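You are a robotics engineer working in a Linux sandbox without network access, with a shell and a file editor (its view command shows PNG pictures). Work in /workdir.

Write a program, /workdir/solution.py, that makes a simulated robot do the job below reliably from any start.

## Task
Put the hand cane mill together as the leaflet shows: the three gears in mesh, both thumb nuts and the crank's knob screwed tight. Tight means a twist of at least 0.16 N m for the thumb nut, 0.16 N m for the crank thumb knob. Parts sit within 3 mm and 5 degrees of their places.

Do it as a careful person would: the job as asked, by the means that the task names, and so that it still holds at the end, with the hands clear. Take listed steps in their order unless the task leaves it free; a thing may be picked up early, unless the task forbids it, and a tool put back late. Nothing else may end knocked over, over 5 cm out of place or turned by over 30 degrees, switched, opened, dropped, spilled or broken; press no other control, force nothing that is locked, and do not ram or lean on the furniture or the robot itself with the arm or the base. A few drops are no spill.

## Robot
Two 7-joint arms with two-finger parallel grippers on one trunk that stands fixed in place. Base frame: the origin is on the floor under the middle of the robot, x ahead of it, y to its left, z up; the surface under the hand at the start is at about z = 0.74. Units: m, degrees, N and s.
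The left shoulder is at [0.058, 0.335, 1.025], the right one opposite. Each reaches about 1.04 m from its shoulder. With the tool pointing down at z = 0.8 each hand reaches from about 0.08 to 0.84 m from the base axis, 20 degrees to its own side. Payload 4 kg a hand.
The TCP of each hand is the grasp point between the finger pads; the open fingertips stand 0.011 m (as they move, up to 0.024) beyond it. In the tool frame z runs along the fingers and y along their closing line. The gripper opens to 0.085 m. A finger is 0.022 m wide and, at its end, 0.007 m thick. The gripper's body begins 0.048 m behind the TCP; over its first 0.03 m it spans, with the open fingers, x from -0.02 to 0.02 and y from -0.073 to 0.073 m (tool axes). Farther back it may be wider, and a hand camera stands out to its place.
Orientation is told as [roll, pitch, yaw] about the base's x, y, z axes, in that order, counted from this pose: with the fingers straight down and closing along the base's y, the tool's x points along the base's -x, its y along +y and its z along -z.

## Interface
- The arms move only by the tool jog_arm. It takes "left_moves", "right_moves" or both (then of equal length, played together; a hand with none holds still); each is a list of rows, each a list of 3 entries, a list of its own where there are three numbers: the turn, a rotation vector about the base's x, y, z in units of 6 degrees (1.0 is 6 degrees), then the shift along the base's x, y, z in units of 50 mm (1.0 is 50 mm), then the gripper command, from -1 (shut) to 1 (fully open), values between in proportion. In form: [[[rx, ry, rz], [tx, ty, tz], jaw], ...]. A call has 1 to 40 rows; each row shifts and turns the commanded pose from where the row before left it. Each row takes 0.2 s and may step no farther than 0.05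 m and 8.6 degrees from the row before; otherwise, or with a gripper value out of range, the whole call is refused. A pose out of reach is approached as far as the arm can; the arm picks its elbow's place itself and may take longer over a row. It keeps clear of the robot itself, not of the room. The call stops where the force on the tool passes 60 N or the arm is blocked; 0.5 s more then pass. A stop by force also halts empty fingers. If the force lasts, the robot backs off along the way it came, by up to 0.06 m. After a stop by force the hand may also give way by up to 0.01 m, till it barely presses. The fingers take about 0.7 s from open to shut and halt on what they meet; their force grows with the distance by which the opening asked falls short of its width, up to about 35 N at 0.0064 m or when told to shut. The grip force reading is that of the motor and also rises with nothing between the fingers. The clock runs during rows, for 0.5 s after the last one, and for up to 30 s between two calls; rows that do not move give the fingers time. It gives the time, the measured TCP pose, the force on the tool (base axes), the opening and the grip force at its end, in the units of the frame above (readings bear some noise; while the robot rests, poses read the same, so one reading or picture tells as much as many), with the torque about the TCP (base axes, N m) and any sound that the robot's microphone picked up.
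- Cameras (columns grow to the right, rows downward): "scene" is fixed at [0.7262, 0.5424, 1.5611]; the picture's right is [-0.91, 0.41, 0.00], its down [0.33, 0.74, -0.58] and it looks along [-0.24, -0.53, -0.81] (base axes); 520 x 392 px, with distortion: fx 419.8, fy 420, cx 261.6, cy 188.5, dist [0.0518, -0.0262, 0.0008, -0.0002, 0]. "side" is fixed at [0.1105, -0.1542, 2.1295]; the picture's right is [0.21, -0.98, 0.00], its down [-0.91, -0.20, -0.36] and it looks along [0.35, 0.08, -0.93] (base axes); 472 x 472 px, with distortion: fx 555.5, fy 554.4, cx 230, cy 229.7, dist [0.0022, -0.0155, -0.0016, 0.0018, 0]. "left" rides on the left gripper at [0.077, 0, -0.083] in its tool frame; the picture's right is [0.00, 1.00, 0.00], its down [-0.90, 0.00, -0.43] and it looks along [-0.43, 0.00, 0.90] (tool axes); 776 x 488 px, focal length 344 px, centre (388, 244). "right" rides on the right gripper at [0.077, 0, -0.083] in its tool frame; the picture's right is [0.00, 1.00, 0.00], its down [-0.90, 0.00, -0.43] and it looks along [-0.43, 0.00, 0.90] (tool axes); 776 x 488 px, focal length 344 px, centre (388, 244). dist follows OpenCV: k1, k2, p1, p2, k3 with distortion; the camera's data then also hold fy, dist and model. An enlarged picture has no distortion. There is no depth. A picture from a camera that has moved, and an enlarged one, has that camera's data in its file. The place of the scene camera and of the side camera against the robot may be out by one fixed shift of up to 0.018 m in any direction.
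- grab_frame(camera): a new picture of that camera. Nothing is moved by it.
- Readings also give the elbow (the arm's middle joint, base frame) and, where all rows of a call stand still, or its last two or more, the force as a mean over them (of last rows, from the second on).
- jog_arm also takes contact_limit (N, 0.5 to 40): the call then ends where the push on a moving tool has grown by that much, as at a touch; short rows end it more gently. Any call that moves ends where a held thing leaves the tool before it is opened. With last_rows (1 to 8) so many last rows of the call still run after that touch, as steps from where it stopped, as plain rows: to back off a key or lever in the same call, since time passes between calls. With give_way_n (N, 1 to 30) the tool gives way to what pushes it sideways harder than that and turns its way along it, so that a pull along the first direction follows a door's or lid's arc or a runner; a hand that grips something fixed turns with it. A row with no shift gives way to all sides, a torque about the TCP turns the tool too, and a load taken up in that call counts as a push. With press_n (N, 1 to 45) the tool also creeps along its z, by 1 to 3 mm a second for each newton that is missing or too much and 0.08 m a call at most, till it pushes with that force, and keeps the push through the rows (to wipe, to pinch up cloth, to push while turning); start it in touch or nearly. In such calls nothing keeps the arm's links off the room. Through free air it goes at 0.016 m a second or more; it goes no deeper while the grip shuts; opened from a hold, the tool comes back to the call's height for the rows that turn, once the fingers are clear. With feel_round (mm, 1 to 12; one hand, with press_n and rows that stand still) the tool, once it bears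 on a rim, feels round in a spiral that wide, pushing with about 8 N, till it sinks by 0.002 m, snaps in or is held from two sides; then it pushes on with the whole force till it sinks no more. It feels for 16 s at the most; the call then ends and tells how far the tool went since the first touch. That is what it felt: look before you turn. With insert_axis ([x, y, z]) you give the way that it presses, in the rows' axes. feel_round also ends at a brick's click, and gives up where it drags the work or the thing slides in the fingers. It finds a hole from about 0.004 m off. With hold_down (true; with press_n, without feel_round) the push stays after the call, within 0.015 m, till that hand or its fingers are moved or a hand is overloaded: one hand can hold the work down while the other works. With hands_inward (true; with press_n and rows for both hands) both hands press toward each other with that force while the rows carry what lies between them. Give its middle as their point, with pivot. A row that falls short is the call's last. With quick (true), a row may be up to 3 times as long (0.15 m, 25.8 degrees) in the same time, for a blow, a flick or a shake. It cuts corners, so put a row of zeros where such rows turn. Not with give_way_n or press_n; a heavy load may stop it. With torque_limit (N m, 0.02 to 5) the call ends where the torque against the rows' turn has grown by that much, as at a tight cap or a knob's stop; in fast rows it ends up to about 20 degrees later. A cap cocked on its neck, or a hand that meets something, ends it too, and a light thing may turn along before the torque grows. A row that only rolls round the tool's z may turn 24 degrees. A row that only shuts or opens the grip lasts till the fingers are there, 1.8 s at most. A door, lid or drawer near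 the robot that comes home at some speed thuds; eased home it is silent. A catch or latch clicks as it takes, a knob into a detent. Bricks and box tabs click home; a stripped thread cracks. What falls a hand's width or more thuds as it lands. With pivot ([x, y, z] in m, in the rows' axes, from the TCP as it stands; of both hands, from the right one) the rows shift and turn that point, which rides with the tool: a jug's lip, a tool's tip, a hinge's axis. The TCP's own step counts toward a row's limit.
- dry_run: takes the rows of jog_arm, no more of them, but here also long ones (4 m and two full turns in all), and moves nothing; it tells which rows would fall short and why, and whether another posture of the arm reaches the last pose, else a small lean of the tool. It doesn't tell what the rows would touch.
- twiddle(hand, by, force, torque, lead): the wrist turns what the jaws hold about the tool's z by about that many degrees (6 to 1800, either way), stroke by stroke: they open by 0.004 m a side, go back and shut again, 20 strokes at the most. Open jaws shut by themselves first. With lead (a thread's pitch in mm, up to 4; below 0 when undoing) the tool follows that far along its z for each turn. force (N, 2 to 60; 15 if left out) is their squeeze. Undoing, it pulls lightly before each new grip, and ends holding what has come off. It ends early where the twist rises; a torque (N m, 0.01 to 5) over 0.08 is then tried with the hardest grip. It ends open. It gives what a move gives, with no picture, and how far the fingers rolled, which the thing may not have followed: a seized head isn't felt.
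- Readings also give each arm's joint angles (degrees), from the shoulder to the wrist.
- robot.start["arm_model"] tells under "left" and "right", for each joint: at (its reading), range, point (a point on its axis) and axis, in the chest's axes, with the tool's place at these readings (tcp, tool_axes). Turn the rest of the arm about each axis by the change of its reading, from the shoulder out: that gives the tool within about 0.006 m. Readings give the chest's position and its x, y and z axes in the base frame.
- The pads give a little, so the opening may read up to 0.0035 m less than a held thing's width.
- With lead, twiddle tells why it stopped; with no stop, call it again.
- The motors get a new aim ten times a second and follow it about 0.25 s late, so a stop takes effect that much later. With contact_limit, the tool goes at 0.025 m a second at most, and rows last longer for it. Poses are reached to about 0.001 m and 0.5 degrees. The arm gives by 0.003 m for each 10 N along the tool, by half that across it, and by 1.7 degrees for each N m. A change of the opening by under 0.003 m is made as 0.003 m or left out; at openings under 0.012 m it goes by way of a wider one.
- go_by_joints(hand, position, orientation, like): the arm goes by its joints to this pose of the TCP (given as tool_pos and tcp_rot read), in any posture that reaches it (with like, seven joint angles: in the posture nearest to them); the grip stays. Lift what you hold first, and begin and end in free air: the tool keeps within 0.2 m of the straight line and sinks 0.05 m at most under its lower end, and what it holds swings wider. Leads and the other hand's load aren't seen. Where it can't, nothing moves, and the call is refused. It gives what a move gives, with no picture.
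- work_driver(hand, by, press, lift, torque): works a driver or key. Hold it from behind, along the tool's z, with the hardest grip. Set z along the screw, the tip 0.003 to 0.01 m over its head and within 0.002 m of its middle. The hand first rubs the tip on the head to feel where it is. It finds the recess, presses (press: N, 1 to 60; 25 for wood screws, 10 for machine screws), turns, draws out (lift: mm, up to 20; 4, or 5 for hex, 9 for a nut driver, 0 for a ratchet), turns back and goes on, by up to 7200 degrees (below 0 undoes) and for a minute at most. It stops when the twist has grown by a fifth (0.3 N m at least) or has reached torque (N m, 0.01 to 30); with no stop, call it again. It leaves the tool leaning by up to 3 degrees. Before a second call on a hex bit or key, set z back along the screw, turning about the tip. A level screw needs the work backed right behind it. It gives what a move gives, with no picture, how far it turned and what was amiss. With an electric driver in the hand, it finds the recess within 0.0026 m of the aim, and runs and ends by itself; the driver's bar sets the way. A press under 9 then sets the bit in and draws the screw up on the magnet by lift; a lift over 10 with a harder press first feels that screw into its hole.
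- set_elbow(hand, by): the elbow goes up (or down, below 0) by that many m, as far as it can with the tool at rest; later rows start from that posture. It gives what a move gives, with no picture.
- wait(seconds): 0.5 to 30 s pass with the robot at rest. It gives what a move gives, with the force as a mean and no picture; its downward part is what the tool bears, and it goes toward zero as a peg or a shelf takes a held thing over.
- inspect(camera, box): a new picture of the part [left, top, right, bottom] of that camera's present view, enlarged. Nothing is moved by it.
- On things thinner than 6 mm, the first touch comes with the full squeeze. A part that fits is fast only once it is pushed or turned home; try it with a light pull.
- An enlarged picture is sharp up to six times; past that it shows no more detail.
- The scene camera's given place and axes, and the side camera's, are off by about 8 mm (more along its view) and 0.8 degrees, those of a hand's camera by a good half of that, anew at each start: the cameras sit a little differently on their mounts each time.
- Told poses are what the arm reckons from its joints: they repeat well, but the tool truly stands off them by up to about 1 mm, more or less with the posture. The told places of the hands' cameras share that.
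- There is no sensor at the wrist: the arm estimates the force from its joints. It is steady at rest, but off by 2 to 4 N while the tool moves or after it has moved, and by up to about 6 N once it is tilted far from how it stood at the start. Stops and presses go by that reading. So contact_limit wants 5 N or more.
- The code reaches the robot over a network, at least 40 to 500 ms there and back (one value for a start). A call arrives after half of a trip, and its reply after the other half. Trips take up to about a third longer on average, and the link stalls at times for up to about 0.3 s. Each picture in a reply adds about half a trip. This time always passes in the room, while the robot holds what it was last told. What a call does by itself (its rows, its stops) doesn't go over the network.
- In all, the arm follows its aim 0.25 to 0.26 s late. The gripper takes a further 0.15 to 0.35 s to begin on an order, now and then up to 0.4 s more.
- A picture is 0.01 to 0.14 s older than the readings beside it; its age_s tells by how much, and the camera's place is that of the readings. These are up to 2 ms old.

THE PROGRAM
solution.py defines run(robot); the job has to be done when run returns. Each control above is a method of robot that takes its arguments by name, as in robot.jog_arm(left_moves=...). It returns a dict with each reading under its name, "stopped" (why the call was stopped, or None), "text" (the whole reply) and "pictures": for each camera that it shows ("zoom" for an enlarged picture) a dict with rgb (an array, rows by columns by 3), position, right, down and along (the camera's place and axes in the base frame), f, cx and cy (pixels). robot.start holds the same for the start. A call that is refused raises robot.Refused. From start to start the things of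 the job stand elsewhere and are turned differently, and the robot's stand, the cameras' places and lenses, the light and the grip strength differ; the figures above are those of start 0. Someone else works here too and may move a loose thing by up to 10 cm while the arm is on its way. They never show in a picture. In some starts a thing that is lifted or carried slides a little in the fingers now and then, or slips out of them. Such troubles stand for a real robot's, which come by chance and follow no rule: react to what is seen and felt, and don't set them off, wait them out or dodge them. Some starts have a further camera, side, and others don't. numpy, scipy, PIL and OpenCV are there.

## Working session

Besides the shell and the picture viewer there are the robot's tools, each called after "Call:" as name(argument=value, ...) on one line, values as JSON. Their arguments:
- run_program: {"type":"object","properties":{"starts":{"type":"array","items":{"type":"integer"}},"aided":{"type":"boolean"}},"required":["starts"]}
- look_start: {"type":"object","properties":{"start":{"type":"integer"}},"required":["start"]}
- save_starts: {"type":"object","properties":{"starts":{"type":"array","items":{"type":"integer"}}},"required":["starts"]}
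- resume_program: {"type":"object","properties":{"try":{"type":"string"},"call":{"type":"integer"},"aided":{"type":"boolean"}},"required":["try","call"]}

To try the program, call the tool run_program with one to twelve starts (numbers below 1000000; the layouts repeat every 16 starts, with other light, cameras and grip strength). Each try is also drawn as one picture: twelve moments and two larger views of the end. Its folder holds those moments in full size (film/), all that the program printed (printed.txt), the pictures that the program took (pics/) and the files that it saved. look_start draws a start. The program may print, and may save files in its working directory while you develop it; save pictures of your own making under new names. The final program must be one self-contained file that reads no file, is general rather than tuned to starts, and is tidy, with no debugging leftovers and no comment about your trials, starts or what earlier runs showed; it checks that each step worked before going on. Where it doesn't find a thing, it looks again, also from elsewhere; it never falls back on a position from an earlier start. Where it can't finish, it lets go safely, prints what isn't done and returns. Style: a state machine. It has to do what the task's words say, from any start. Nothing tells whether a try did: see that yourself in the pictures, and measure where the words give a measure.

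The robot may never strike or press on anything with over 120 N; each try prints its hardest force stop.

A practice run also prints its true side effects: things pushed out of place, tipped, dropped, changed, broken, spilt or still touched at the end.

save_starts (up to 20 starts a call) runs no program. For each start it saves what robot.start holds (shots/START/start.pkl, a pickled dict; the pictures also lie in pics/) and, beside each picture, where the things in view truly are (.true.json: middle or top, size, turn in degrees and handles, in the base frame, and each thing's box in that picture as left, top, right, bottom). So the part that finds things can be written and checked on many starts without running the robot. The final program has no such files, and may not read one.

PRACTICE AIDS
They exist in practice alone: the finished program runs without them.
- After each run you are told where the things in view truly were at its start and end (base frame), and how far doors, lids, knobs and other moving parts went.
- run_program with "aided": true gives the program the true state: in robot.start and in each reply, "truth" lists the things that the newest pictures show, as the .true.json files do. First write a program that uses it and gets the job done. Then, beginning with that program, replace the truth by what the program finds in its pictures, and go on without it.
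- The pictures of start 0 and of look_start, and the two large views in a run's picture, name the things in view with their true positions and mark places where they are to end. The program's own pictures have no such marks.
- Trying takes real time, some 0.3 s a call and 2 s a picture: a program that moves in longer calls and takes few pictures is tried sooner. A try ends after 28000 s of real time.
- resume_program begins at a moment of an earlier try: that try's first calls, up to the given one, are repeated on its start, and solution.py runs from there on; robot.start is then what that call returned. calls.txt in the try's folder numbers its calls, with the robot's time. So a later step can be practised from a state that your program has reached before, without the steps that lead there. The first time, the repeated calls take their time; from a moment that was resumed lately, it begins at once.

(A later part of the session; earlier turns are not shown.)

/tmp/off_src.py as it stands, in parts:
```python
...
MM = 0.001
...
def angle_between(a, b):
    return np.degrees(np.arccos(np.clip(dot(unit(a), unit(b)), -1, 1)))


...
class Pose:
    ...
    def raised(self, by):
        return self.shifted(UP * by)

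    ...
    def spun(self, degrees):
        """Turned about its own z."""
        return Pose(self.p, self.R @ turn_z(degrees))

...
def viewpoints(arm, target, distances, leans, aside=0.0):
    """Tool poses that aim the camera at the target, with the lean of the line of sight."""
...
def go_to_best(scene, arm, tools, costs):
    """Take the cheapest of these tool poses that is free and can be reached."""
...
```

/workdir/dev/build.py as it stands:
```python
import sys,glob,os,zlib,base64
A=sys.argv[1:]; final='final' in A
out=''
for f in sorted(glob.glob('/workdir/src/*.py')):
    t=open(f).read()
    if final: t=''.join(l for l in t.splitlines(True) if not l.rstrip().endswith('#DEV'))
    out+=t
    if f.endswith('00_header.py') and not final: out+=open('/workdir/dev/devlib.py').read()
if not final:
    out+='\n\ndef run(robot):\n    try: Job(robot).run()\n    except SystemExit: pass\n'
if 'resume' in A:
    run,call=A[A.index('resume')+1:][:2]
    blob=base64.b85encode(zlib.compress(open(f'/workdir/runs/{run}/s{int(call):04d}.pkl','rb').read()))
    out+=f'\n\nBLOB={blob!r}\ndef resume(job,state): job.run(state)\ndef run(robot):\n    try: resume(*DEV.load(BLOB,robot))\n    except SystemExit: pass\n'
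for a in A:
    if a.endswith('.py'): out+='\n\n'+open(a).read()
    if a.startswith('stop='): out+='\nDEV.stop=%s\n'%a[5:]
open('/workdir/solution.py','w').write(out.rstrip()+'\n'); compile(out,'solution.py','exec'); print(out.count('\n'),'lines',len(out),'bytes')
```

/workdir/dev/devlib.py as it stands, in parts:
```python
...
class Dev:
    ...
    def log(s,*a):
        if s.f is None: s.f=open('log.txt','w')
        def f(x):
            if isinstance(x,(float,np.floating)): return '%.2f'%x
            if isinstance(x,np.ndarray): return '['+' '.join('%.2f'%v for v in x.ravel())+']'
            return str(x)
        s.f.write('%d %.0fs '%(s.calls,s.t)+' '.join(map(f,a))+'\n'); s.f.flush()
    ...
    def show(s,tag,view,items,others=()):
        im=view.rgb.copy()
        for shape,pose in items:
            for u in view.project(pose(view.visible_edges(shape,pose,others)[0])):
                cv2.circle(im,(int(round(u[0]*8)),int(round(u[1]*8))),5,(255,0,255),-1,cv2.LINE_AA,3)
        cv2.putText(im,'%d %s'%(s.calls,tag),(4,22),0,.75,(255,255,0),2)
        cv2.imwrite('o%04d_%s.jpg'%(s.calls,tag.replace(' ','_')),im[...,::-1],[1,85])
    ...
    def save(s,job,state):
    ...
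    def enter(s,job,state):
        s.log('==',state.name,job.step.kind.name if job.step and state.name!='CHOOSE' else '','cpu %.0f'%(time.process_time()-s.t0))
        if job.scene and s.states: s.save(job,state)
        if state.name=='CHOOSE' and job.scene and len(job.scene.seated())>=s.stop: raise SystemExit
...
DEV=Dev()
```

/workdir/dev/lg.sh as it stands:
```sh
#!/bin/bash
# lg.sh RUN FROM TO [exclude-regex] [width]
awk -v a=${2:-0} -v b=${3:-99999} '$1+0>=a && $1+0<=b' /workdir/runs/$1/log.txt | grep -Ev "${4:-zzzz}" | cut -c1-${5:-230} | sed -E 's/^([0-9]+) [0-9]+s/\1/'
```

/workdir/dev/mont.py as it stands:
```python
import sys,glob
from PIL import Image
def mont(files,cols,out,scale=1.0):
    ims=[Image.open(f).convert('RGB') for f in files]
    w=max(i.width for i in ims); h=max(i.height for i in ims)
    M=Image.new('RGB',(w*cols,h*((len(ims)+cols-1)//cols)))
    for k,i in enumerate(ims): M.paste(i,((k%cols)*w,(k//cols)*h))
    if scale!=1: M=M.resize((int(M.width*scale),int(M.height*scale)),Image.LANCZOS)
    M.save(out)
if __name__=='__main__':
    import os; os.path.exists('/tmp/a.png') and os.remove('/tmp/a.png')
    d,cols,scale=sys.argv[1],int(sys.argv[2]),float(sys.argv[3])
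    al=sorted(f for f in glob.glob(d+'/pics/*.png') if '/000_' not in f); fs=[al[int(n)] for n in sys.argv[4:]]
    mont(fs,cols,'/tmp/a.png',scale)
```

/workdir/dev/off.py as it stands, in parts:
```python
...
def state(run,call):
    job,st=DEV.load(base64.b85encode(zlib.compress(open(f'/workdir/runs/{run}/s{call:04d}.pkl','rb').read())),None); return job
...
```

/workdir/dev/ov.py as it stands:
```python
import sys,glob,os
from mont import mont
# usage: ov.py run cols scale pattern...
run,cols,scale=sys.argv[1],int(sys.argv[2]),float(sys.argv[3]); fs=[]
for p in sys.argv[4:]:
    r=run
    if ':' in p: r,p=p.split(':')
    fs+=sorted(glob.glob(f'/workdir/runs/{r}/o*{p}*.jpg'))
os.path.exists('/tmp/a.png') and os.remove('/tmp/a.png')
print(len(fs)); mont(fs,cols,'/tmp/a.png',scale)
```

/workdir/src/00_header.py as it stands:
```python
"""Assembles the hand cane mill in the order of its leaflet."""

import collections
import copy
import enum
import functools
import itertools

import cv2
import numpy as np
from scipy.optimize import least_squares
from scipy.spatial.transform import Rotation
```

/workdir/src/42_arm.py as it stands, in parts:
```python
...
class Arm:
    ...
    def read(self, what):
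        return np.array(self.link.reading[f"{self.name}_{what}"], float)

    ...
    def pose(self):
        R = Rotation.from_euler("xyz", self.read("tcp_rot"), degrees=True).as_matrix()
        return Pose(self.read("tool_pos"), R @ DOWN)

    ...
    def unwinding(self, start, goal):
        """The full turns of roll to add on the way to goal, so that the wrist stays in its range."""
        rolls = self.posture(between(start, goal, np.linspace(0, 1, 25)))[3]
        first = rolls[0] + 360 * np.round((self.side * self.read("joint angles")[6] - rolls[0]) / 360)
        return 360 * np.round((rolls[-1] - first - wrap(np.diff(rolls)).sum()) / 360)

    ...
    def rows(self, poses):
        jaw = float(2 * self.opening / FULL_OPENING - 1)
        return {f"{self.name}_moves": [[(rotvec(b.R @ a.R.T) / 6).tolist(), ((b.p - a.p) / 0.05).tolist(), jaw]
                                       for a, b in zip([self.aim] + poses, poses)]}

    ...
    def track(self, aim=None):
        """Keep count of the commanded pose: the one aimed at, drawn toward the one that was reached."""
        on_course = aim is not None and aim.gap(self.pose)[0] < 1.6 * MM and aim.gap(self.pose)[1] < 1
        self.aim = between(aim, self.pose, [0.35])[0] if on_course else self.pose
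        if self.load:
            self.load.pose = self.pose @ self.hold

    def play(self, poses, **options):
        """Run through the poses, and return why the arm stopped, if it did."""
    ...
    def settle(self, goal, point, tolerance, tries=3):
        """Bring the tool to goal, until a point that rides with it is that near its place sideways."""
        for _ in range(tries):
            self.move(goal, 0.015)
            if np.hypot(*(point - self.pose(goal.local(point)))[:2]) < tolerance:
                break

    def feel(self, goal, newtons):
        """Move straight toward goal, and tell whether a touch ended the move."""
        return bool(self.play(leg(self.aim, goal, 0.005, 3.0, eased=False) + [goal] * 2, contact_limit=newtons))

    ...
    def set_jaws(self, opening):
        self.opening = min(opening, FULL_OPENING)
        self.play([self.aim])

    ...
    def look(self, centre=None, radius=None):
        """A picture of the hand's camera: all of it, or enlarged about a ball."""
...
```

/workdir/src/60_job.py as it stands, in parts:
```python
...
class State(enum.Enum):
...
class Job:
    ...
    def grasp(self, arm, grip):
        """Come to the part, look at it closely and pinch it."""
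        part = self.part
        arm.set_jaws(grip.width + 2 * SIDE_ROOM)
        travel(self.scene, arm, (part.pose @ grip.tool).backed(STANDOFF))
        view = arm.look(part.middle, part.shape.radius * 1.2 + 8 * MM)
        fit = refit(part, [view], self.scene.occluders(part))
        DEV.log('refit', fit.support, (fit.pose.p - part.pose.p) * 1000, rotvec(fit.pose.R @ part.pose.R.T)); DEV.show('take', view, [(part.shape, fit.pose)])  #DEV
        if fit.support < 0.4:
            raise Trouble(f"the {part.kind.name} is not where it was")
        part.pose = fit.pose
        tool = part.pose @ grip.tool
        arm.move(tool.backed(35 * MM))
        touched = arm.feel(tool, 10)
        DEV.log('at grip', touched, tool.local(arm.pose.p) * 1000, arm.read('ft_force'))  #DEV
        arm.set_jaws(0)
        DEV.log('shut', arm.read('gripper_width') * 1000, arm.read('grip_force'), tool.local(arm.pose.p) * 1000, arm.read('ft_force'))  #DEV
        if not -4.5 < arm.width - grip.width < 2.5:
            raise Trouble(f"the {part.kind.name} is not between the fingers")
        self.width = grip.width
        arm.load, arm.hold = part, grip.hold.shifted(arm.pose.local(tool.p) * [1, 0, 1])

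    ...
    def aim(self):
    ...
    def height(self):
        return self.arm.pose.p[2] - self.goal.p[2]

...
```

```bash
cd /workdir
cat > dev/x4.py <<'E'
def until(job,state,last):
    while state is not last:
        DEV.enter(job,state); state=getattr(job,state.name.lower())()
    DEV.enter(job,state)
def rep(job,tag):
    a=job.arm; DEV.log(tag,'h',job.height()*1000,'xy',(a.pose.p-job.goal.p)[:2]*1000,'yaw',a.pose.yaw,'F',a.read('ft_force'),'M',a.read('moment')*100,'w',a.read('gripper_width')*1000,a.read('joint angles')[6])
def side(job,tag):
    o=job.arm.other; v=o.look(job.part.middle,0.035); DEV.show(tag,v,[])
def resume(job,state):
    until(job,state,State.INSERT)
    a=job.arm; o=a.other; seat=job.scene.base@job.step.seat
    tools=viewpoints(o,seat.raised(.012).p,(.3,.35),(65,75)); cams=tools@o.eye
    try: go_to_best(job.scene,o,tools,0*tools.p[:,0]+0.3*angle_between(cams.axis*[1,1,0],[0.3,-1,0]))
    except Trouble as t: DEV.log(t)
    above=job.goal.raised(21*MM); a.settle(above,(above@a.hold).p,.5*MM); rep(job,'above'); side(job,'above')
    t=a.feel(job.goal.raised(-2*MM),6); rep(job,'down %s'%t); side(job,'down')
    for k in range(4):
        r=job.link.call('twiddle',hand=a.name,by=360,force=15,torque=0.25,lead=1.25); a.track(); rep(job,'twiddle'); side(job,'tw')
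E
python3 dev/build.py resume 011_start15 288 dev/x4.py
```

```text
1944 lines 92356 bytes
```

Call:
resume_program(try="011_start15", call=288, aided=true)

```text
start 15: the program ran to its end; ended at 679 s after 29 calls; force stops 0; side effects: none; picture: runs/012_start15/film.png
truly, at the start (base frame, m): bronze bush middle [0.49, 0.216, 0.75], turned -53.0 degrees; long roller middle [0.838, 0.243, 0.807], turned 59.0 degrees; brass gear middle [0.529, -0.179, 0.759], turned 25.0 degrees; bronze bush middle [0.542, 0.226, 0.758], turned 101.0 degrees; short roller middle [0.69, 0.187, 0.803], turned -62.0 degrees; brass gear middle [0.572, -0.412, 0.759], turned 37.0 degrees; bronze bush middle [0.512, 0.14, 0.758], turned -64.0 degrees; short roller middle [0.736, 0.071, 0.803], turned 58.0 degrees; brass gear middle [0.454, -0.313, 0.751], turned -150.0 degrees; cane guide middle [0.668, 0.12, 0.779], turned -90.0 degrees; mill bridge middle [0.768, -0.345, 0.761], turned -90.0 degrees; spacer sleeve middle [0.636, 0.27, 0.783], turned -120.0 degrees; spacer sleeve middle [0.753, 0.208, 0.783], turned 126.0 degrees; mill crank middle [0.663, -0.299, 0.776], turned -90.0 degrees; thumb nut middle [0.625, 0.133, 0.755], turned 6.0 degrees; thumb nut middle [0.475, -0.08, 0.747], turned 26.0 degrees
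truly, at the end (base frame, m): bronze bush middle [0.661, -0.048, 0.769], turned -75.0 degrees; long roller middle [0.697, -0.079, 0.829], turned 60.0 degrees; brass gear middle [0.529, -0.179, 0.759], turned 25.0 degrees; bronze bush middle [0.697, -0.079, 0.768], turned 72.0 degrees; short roller middle [0.661, -0.11, 0.817], turned -75.0 degrees; brass gear middle [0.572, -0.412, 0.759], turned 37.0 degrees; bronze bush middle [0.661, -0.11, 0.768], turned -61.0 degrees; short roller middle [0.661, -0.049, 0.818], turned 60.0 degrees; brass gear middle [0.454, -0.313, 0.751], turned -150.0 degrees; cane guide middle [0.71, -0.03, 0.801], turned -40.0 degrees; mill bridge middle [0.679, -0.08, 0.845], turned -90.0 degrees; spacer sleeve middle [0.678, 0.002, 0.805], turned -161.0 degrees; spacer sleeve middle [0.678, -0.162, 0.805], turned 85.0 degrees; mill crank middle [0.663, -0.299, 0.776], turned -90.0 degrees; thumb nut middle [0.625, 0.133, 0.755], turned 6.0 degrees; thumb nut middle [0.678, -0.162, 0.86], turned 0.0 degrees
```

```bash
cd /workdir && dev/lg.sh 012_start15 0 999 '==' 330; cd dev; python3 ov.py 012_start15 3 0.66 take hold mill above down tw
```

```text
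288 plan thumb nut right cost 1.32 width 30 lean 0.00 at [475.00 -80.00 740.00]
292 refit 0.73 [-0.27 -0.12 0.01] [0.01 0.07 2.00]
294 at grip False [-0.16 0.09 -0.04] [1.50 0.10 2.40]
295 shut 29.20 [34.60] [-0.02 0.08 -0.34] [1.50 0.10 2.60]
296 lifted 29.20 [0.70 0.20 -0.30] [-0.08 -0.16 0.22]
297    held same 0.80 171 [0.02 -0.06 0.20] [-0.14 -0.06 -0.01] moved 0.80 170 [-0.03 -0.05 0.24] [-0.21 -0.12 0.11]
297 placing 0.31 0.00
299    joints right [15.00 52.50 -0.10 49.40 -0.10 78.40 -0.30] model spare 65.81 swivel 10.70 bend 78.91 roll -6.19
300    held same 0.85 160 [0.06 0.11 -0.14] [-0.12 -0.05 -0.01] moved 0.85 160 [0.04 0.13 -0.13] [-0.19 -0.07 -0.10]
301 mill 0.57 [1.19 -0.05 0.05]
306 above h 21.25 xy [0.03 0.12] yaw 14.80 F [2.70 -1.00 0.20] M [0.00 33.00 13.00] w 29.20 -0.20
308 down True h 7.65 xy [-0.57 0.42] yaw 14.80 F [1.70 -0.30 2.00] M [6.00 17.00 14.00] w 29.20 -0.30
310    text twiddle fingers rolled: 360.0 | strokes: 4
310 twiddle h 6.35 xy [-0.47 0.02] yaw 14.80 F [2.10 -0.50 1.20] M [16.00 12.00 2.00] w 44.30 -1.00
312    text twiddle fingers rolled: 360.0 | strokes: 4
312 twiddle h 5.35 xy [-0.07 0.12] yaw 14.50 F [2.10 -0.20 -0.70] M [14.00 25.00 -6.00] w 44.30 -1.30
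314    text twiddle fingers rolled: 360.0 | strokes: 4
314 twiddle h 4.75 xy [-0.37 0.02] yaw 14.60 F [1.90 -0.10 1.10] M [-4.00 -3.00 15.00] w 44.30 -1.30
316    text twiddle fingers rolled: 360.0 | strokes: 4
316 twiddle h 3.55 xy [0.13 -0.08] yaw 14.40 F [1.60 -0.50 -0.10] M [-4.00 3.00 9.00] w 44.30 -1.50
10
```

View /tmp/a.png

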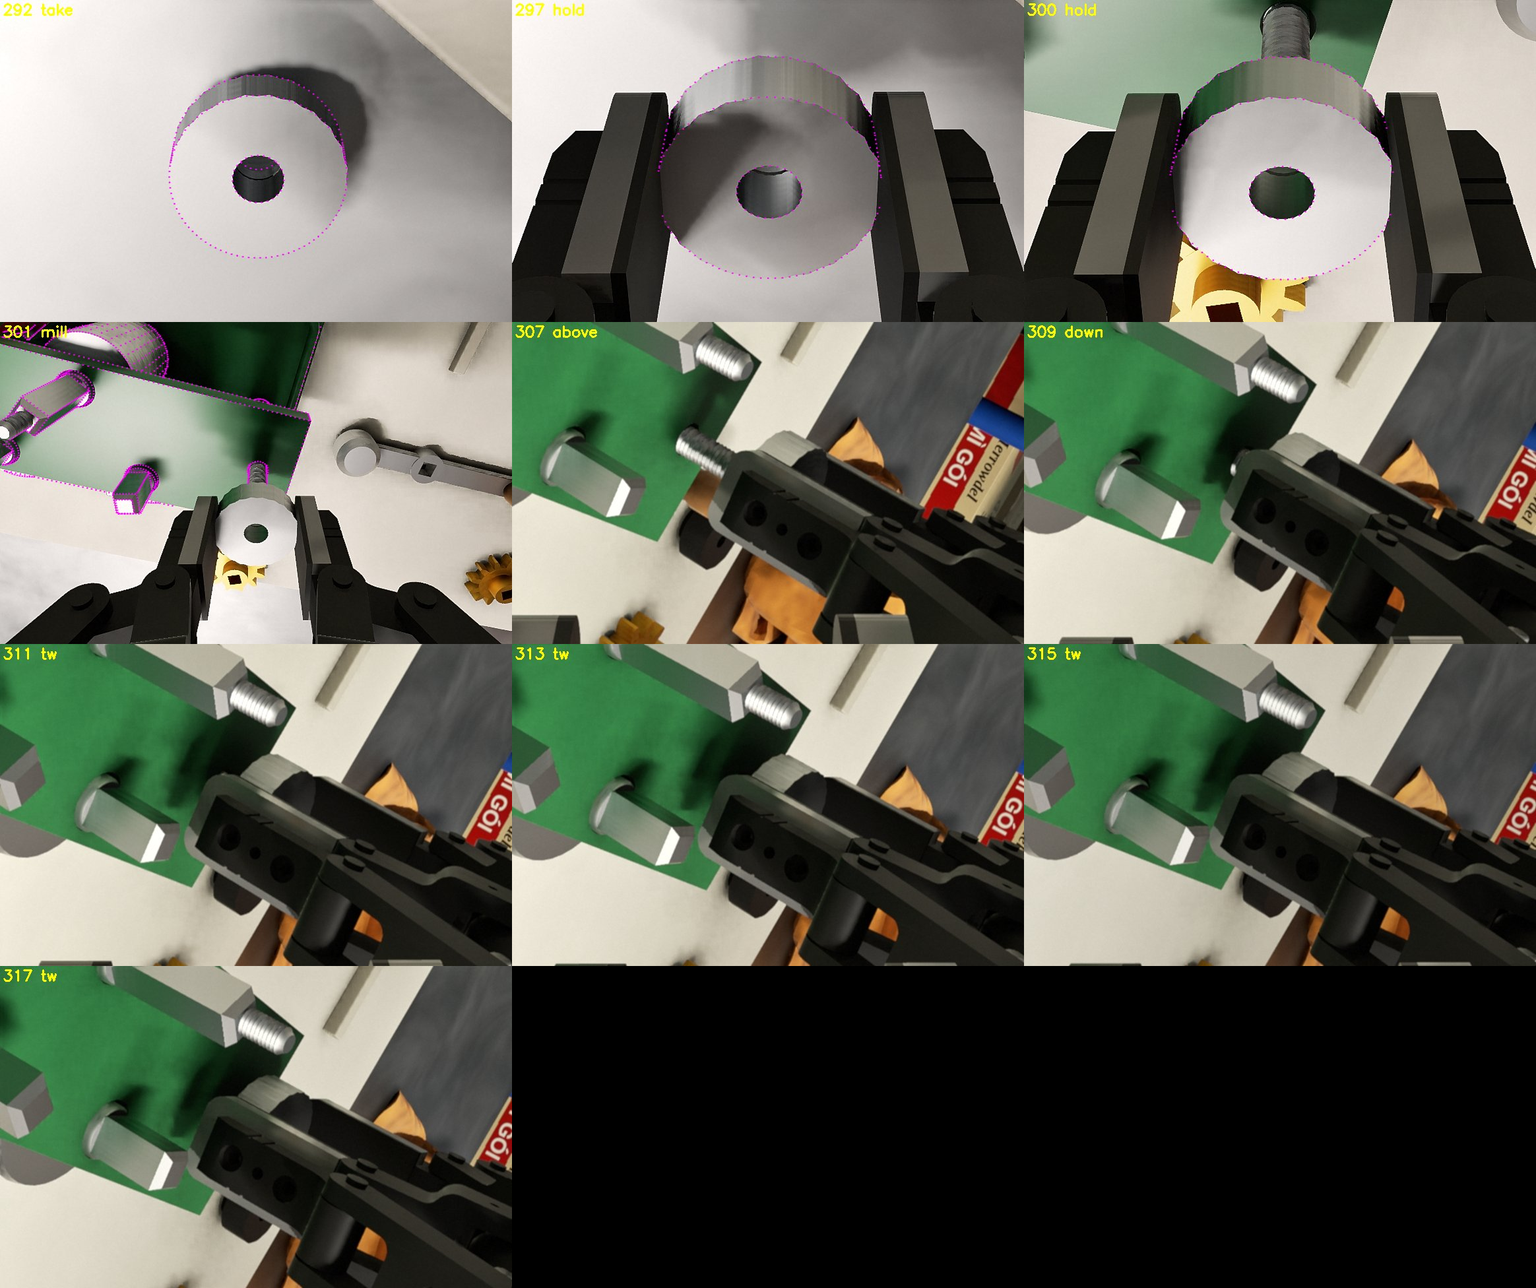

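```bash
cd /workdir && cat > dev/xu.py <<'E'
def until(job,state,last):
    while state is not last:
        DEV.enter(job,state); state=getattr(job,state.name.lower())()
    DEV.enter(job,state)
def rep(job,tag):
    a=job.arm; DEV.log(tag,'h',job.height()*1000,'xy',(a.pose.p-job.goal.p)[:2]*1000,'yaw',a.pose.yaw,'F',a.read('ft_force'),'M',a.read('moment')*100,'w',a.read('gripper_width')*1000)
E
cat > dev/x4.py <<'E'
def resume(job,state):
    a=job.arm
    above=job.goal.raised(21*MM); a.settle(above,(above@a.hold).p,.5*MM); rep(job,'above')
    t=a.feel(job.goal.raised(-2*MM),6); rep(job,'down %s'%t)
    for k in range(3):
        r=job.link.call('twiddle',hand=a.name,by=1800,force=15,torque=0.25,lead=1.25); a.opening=44; a.track(); rep(job,'twiddle')
        DEV.log([ (k,v) for k,v in r.items() if not k.startswith(('left','right','chest','truth','text','pictures'))])
        if r['fingers rolled']<1700: break
    DEV.save(job,State.RELEASE)
    a.set_jaws(0); rep(job,'shut')
    for k in range(8):
        a.play([a.aim.spun(1)]+[a.aim.spun(1)]*3); rep(job,'turn')
    a.set_jaws(44); rep(job,'open')
E
python3 dev/build.py resume 012_start15 301 dev/xu.py dev/x4.py
```

```text
1947 lines 92859 bytes
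```

Call:
resume_program(try="012_start15", call=301, aided=true)

```text
start 15: the program ran to its end; ended at 617 s after 14 calls; force stops 0; side effects: none; picture: runs/013_start15/film.png
truly, at the start (base frame, m): bronze bush middle [0.49, 0.216, 0.75], turned -53.0 degrees; long roller middle [0.838, 0.243, 0.807], turned 59.0 degrees; brass gear middle [0.529, -0.179, 0.759], turned 25.0 degrees; bronze bush middle [0.542, 0.226, 0.758], turned 101.0 degrees; short roller middle [0.69, 0.187, 0.803], turned -62.0 degrees; brass gear middle [0.572, -0.412, 0.759], turned 37.0 degrees; bronze bush middle [0.512, 0.14, 0.758], turned -64.0 degrees; short roller middle [0.736, 0.071, 0.803], turned 58.0 degrees; brass gear middle [0.454, -0.313, 0.751], turned -150.0 degrees; cane guide middle [0.668, 0.12, 0.779], turned -90.0 degrees; mill bridge middle [0.768, -0.345, 0.761], turned -90.0 degrees; spacer sleeve middle [0.636, 0.27, 0.783], turned -120.0 degrees; spacer sleeve middle [0.753, 0.208, 0.783], turned 126.0 degrees; mill crank middle [0.663, -0.299, 0.776], turned -90.0 degrees; thumb nut middle [0.625, 0.133, 0.755], turned 6.0 degrees; thumb nut middle [0.475, -0.08, 0.747], turned 26.0 degrees
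truly, at the end (base frame, m): long roller middle [0.696, -0.079, 0.829], turned 60.0 degrees; brass gear middle [0.529, -0.179, 0.759], turned 25.0 degrees; short roller middle [0.661, -0.11, 0.817], turned -75.0 degrees; brass gear middle [0.572, -0.412, 0.759], turned 37.0 degrees; short roller middle [0.661, -0.049, 0.818], turned 60.0 degrees; brass gear middle [0.454, -0.313, 0.751], turned -150.0 degrees; cane guide middle [0.71, -0.03, 0.801], turned -40.0 degrees; mill bridge middle [0.679, -0.08, 0.845], turned -90.0 degrees; spacer sleeve middle [0.678, -0.162, 0.805], turned 85.0 degrees; mill crank middle [0.663, -0.299, 0.776], turned -90.0 degrees; thumb nut middle [0.625, 0.133, 0.755], turned 6.0 degrees; thumb nut middle [0.678, -0.162, 0.862], turned -178.0 degrees; crank thumb knob middle [0.646, -0.41, 0.757], turned 51.0 degrees; mill bed middle [0.668, -0.08, 0.808], turned -90.0 degrees; mill board middle [0.668, -0.08, 0.752], turned -90.0 degrees; mill leaflet middle [0.943, -0.099, 0.873], turned -90.0 degrees
```

```bash
cd /workdir && dev/lg.sh 013_start15 0 999 '==' 400
```

```text
303 above h 20.95 xy [-0.07 -0.18] yaw 14.80 F [1.10 -0.50 1.70] M [0.00 0.00 11.00] w 29.20
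304 down True h 7.55 xy [-0.67 0.32] yaw 14.80 F [1.70 -0.60 2.00] M [-3.00 15.00 32.00] w 29.20
305    text twiddle fingers rolled: 890.0 | strokes: 6
305 twiddle h 4.45 xy [-0.57 0.22] yaw -155.20 F [1.40 -0.40 1.70] M [16.00 0.00 8.00] w 44.30
305 [('stopped', None), ('t', 601.1), ('fingers rolled', 890.0), ('strokes', 6)]
306 shut h 4.55 xy [-0.57 0.22] yaw -155.20 F [1.20 -0.30 1.80] M [15.00 1.00 9.00] w 28.90
307 turn h 4.55 xy [-0.57 0.22] yaw -156.10 F [1.50 -0.10 1.40] M [8.00 -12.00 13.00] w 28.90
308 turn h 4.55 xy [-0.57 0.22] yaw -157.10 F [1.60 -0.40 1.20] M [24.00 13.00 26.00] w 28.90
309 turn h 4.55 xy [-0.57 0.22] yaw -158.10 F [1.70 -0.50 1.30] M [18.00 13.00 6.00] w 28.90
310 turn h 4.55 xy [-0.57 0.22] yaw -159.00 F [1.50 -0.70 1.40] M [31.00 15.00 13.00] w 28.90
311 turn h 4.55 xy [-0.57 0.22] yaw -160.00 F [1.30 -0.70 1.50] M [36.00 31.00 5.00] w 28.90
312 turn h 4.55 xy [-0.57 0.22] yaw -161.00 F [1.20 -0.80 1.60] M [28.00 12.00 11.00] w 28.90
313 turn h 4.55 xy [-0.57 0.22] yaw -161.90 F [1.10 -0.70 1.50] M [14.00 22.00 -6.00] w 28.90
314 turn h 4.55 xy [-0.57 0.22] yaw -162.90 F [1.10 -0.70 1.30] M [9.00 13.00 10.00] w 28.90
315 open h 4.55 xy [-0.57 0.22] yaw -162.90 F [1.00 -0.60 1.30] M [8.00 13.00 7.00] w 44.30
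```

```bash
cd /workdir && cat > dev/x4.py <<'E'
def resume(job,state):
    a=job.arm; a.opening=44; a.track()
    for k in range(4):
        r=job.link.call('twiddle',hand=a.name,by=1800,force=15,torque=0.25,lead=1.25); a.opening=44; a.track(); rep(job,'twiddle')
        DEV.log([ (k,v) for k,v in r.items() if not k.startswith(('left','right','chest','truth','text','pictures'))])
        if r['fingers rolled']<500: break
    DEV.save(job,State.RELEASE)
    a.set_jaws(0)
    def mz():
        m=[]
        for k in range(8): job.link.call('wait',seconds=.5); m.append(a.read('moment')[2])
        return np.mean(m),np.std(m)
    rep(job,'shut'); DEV.log(*mz())
    for k in range(4):
        a.play([a.aim.spun(2)]+[a.aim.spun(2)]*3); rep(job,'turn'); DEV.log(*mz())
    a.set_jaws(44); rep(job,'open'); DEV.log(*mz())
    job.link.call('wait',seconds=10); DEV.log(a.read('moment')); job.link.call('wait',seconds=10); DEV.log(a.read('moment'))
E
python3 dev/build.py resume 013_start15 305 dev/xu.py dev/x4.py
```

```text
1951 lines 93405 bytes
```

Call:
resume_program(try="013_start15", call=305, aided=true)

```text
start 15: the program ran to its end; ended at 820 s after 58 calls; force stops 0; side effects: none; picture: runs/014_start15/film.png
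truly, at the start (base frame, m): bronze bush middle [0.49, 0.216, 0.75], turned -53.0 degrees; long roller middle [0.838, 0.243, 0.807], turned 59.0 degrees; brass gear middle [0.529, -0.179, 0.759], turned 25.0 degrees; bronze bush middle [0.542, 0.226, 0.758], turned 101.0 degrees; short roller middle [0.69, 0.187, 0.803], turned -62.0 degrees; brass gear middle [0.572, -0.412, 0.759], turned 37.0 degrees; bronze bush middle [0.512, 0.14, 0.758], turned -64.0 degrees; short roller middle [0.736, 0.071, 0.803], turned 58.0 degrees; brass gear middle [0.454, -0.313, 0.751], turned -150.0 degrees; cane guide middle [0.668, 0.12, 0.779], turned -90.0 degrees; mill bridge middle [0.768, -0.345, 0.761], turned -90.0 degrees; spacer sleeve middle [0.636, 0.27, 0.783], turned -120.0 degrees; spacer sleeve middle [0.753, 0.208, 0.783], turned 126.0 degrees; mill crank middle [0.663, -0.299, 0.776], turned -90.0 degrees; thumb nut middle [0.625, 0.133, 0.755], turned 6.0 degrees; thumb nut middle [0.475, -0.08, 0.747], turned 26.0 degrees
truly, at the end (base frame, m): long roller middle [0.696, -0.079, 0.829], turned 60.0 degrees; brass gear middle [0.529, -0.179, 0.759], turned 25.0 degrees; short roller middle [0.66, -0.11, 0.817], turned -75.0 degrees; brass gear middle [0.572, -0.412, 0.759], turned 37.0 degrees; short roller middle [0.661, -0.049, 0.818], turned 60.0 degrees; brass gear middle [0.454, -0.313, 0.751], turned -150.0 degrees; cane guide middle [0.71, -0.03, 0.801], turned -41.0 degrees; mill bridge middle [0.679, -0.08, 0.845], turned -90.0 degrees; spacer sleeve middle [0.678, -0.162, 0.805], turned 85.0 degrees; mill crank middle [0.663, -0.299, 0.776], turned -90.0 degrees; thumb nut middle [0.625, 0.133, 0.755], turned 6.0 degrees; thumb nut middle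 [0.678, -0.162, 0.857], turned -127.0 degrees; crank thumb knob middle [0.646, -0.41, 0.757], turned 51.0 degrees; mill bed middle [0.668, -0.08, 0.808], turned -90.0 degrees; mill board middle [0.668, -0.08, 0.752], turned -90.0 degrees; mill leaflet middle [0.943, -0.099, 0.873], turned -90.0 degrees
```

```bash
cd /workdir && dev/lg.sh 014_start15 0 999 '==' 400
```

```text
306    text twiddle fingers rolled: 900.0 | strokes: 6
306 twiddle h 1.95 xy [-0.17 0.32] yaw -155.00 F [2.40 -0.90 1.50] M [24.00 17.00 -8.00] w 44.30
306 [('stopped', None), ('t', 674.9), ('fingers rolled', 900.0), ('strokes', 6)]
307    text twiddle fingers rolled: 476.0 | strokes: 5 | stopped: the twist at the wrist rose to the torque asked for
307 twiddle h 0.75 xy [-0.67 0.52] yaw -46.80 F [1.60 -0.90 0.60] M [12.00 6.00 -7.00] w 44.30
307 [('stopped', 'the twist at the wrist rose to the torque asked for'), ('t', 727.9), ('fingers rolled', 476.0), ('strokes', 5)]
308 shut h 0.75 xy [-0.67 0.52] yaw -46.80 F [2.60 -0.70 0.50] M [3.00 13.00 1.00] w 28.90
316 -0.09 0.06
317 turn h 0.65 xy [-0.67 0.52] yaw -48.50 F [0.10 -1.50 1.00] M [36.00 -33.00 6.00] w 29.20
325 -0.01 0.01
326 turn h 0.55 xy [-0.67 0.52] yaw -50.20 F [1.20 -1.70 0.30] M [15.00 -32.00 36.00] w 29.20
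334 0.16 0.03
335 turn h 0.45 xy [-0.67 0.62] yaw -52.10 F [0.60 -1.80 1.30] M [14.00 9.00 36.00] w 29.20
343 0.17 0.03
344 turn h 0.25 xy [-0.77 0.62] yaw -54.10 F [2.40 -1.30 0.00] M [4.00 24.00 42.00] w 29.20
352 0.26 0.02
353 open h 0.55 xy [-0.57 0.72] yaw -54.90 F [1.60 -1.80 0.30] M [25.00 8.00 5.00] w 44.30
361 0.04 0.01
362 [0.25 0.08 0.05]
363 [0.24 0.08 0.05]
```

```bash
cd /workdir
cat > dev/x4.py <<'E'
def resume(job,state):
    a=job.arm; a.opening=44; a.track()
    def ny():
        r=job.link.call('grab_frame',camera='right'); t=[t for t in r['truth'] if t['name']=='thumb nut' and t['centre'][2]>.8]; return t and (t[0]['yaw'],t[0]['centre'][2])
    def mz():
        job.link.call('wait',seconds=2); job.link.call('wait',seconds=1); return a.read('moment')[2]
    DEV.log('start',a.pose.yaw,mz(),ny()); a.set_jaws(0); DEV.log('shut',a.pose.yaw,mz(),ny())
    for k in range(16):
        g=a.aim.spun(4); a.link.call('jog_arm',**a.rows([g,g,g])); a.aim=g; DEV.log('turn',g.yaw,a.pose.yaw,mz(),ny())
    a.set_jaws(44); DEV.log('open',a.pose.yaw,mz(),ny())
E
python3 dev/build.py resume 014_start15 307 dev/xu.py dev/x4.py
```

```text
1944 lines 93188 bytes
```

Call:
resume_program(try="014_start15", call=307, aided=true)

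```text
start 15: the program ran to its end; ended at 849 s after 75 calls; force stops 0; side effects: none; picture: runs/015_start15/film.png
truly, at the start (base frame, m): bronze bush middle [0.49, 0.216, 0.75], turned -53.0 degrees; long roller middle [0.838, 0.243, 0.807], turned 59.0 degrees; brass gear middle [0.529, -0.179, 0.759], turned 25.0 degrees; bronze bush middle [0.542, 0.226, 0.758], turned 101.0 degrees; short roller middle [0.69, 0.187, 0.803], turned -62.0 degrees; brass gear middle [0.572, -0.412, 0.759], turned 37.0 degrees; bronze bush middle [0.512, 0.14, 0.758], turned -64.0 degrees; short roller middle [0.736, 0.071, 0.803], turned 58.0 degrees; brass gear middle [0.454, -0.313, 0.751], turned -150.0 degrees; cane guide middle [0.668, 0.12, 0.779], turned -90.0 degrees; mill bridge middle [0.768, -0.345, 0.761], turned -90.0 degrees; spacer sleeve middle [0.636, 0.27, 0.783], turned -120.0 degrees; spacer sleeve middle [0.753, 0.208, 0.783], turned 126.0 degrees; mill crank middle [0.663, -0.299, 0.776], turned -90.0 degrees; thumb nut middle [0.625, 0.133, 0.755], turned 6.0 degrees; thumb nut middle [0.475, -0.08, 0.747], turned 26.0 degrees
truly, at the end (base frame, m): long roller middle [0.696, -0.079, 0.829], turned 60.0 degrees; brass gear middle [0.529, -0.179, 0.759], turned 25.0 degrees; short roller middle [0.66, -0.11, 0.817], turned -75.0 degrees; brass gear middle [0.572, -0.412, 0.759], turned 37.0 degrees; short roller middle [0.661, -0.049, 0.818], turned 60.0 degrees; brass gear middle [0.454, -0.313, 0.751], turned -150.0 degrees; cane guide middle [0.71, -0.03, 0.801], turned -41.0 degrees; mill bridge middle [0.679, -0.08, 0.845], turned -90.0 degrees; spacer sleeve middle [0.678, -0.162, 0.805], turned 85.0 degrees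; mill crank middle [0.663, -0.299, 0.776], turned -90.0 degrees; thumb nut middle [0.625, 0.133, 0.755], turned 6.0 degrees; thumb nut middle [0.678, -0.162, 0.857], turned -128.0 degrees; crank thumb knob middle [0.646, -0.41, 0.757], turned 51.0 degrees; mill bed middle [0.668, -0.08, 0.808], turned -90.0 degrees; mill board middle [0.668, -0.08, 0.752], turned -90.0 degrees; mill leaflet middle [0.943, -0.099, 0.873], turned -90.0 degrees
```

```bash
cd /workdir && dev/lg.sh 015_start15 0 999 '==' 400
```

```text
310 start -46.80 -0.07 (-122.0, 0.857)
314 shut -46.80 -0.10 (-122.0, 0.857)
318 turn -50.80 -50.20 0.14 (-124.0, 0.857)
322 turn -54.80 -54.20 0.25 (-126.0, 0.857)
326 turn -58.80 -58.10 0.30 (-127.0, 0.857)
330 turn -62.80 -62.40 0.29 (-128.0, 0.857)
334 turn -66.80 -66.40 0.16 (-128.0, 0.857)
338 turn -70.80 -70.40 -0.10 (-128.0, 0.857)
342 turn -74.80 -74.60 0.02 (-128.0, 0.857)
346 turn -78.80 -78.80 -0.07 (-127.0, 0.857)
350 turn -82.80 -82.30 0.21 (-127.0, 0.857)
354 turn -86.80 -86.00 0.17 (-128.0, 0.857)
358 turn -90.80 -90.20 0.21 (-129.0, 0.857)
362 turn -94.80 -94.10 -0.23 (-129.0, 0.857)
366 turn -98.80 -98.40 0.08 (-129.0, 0.857)
370 turn -102.80 -102.30 0.08 (-129.0, 0.857)
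374 turn -106.80 -106.80 0.07 (-129.0, 0.857)
378 turn -110.80 -110.50 0.01 (-128.0, 0.857)
382 open -110.80 0.08 (-128.0, 0.857)
```

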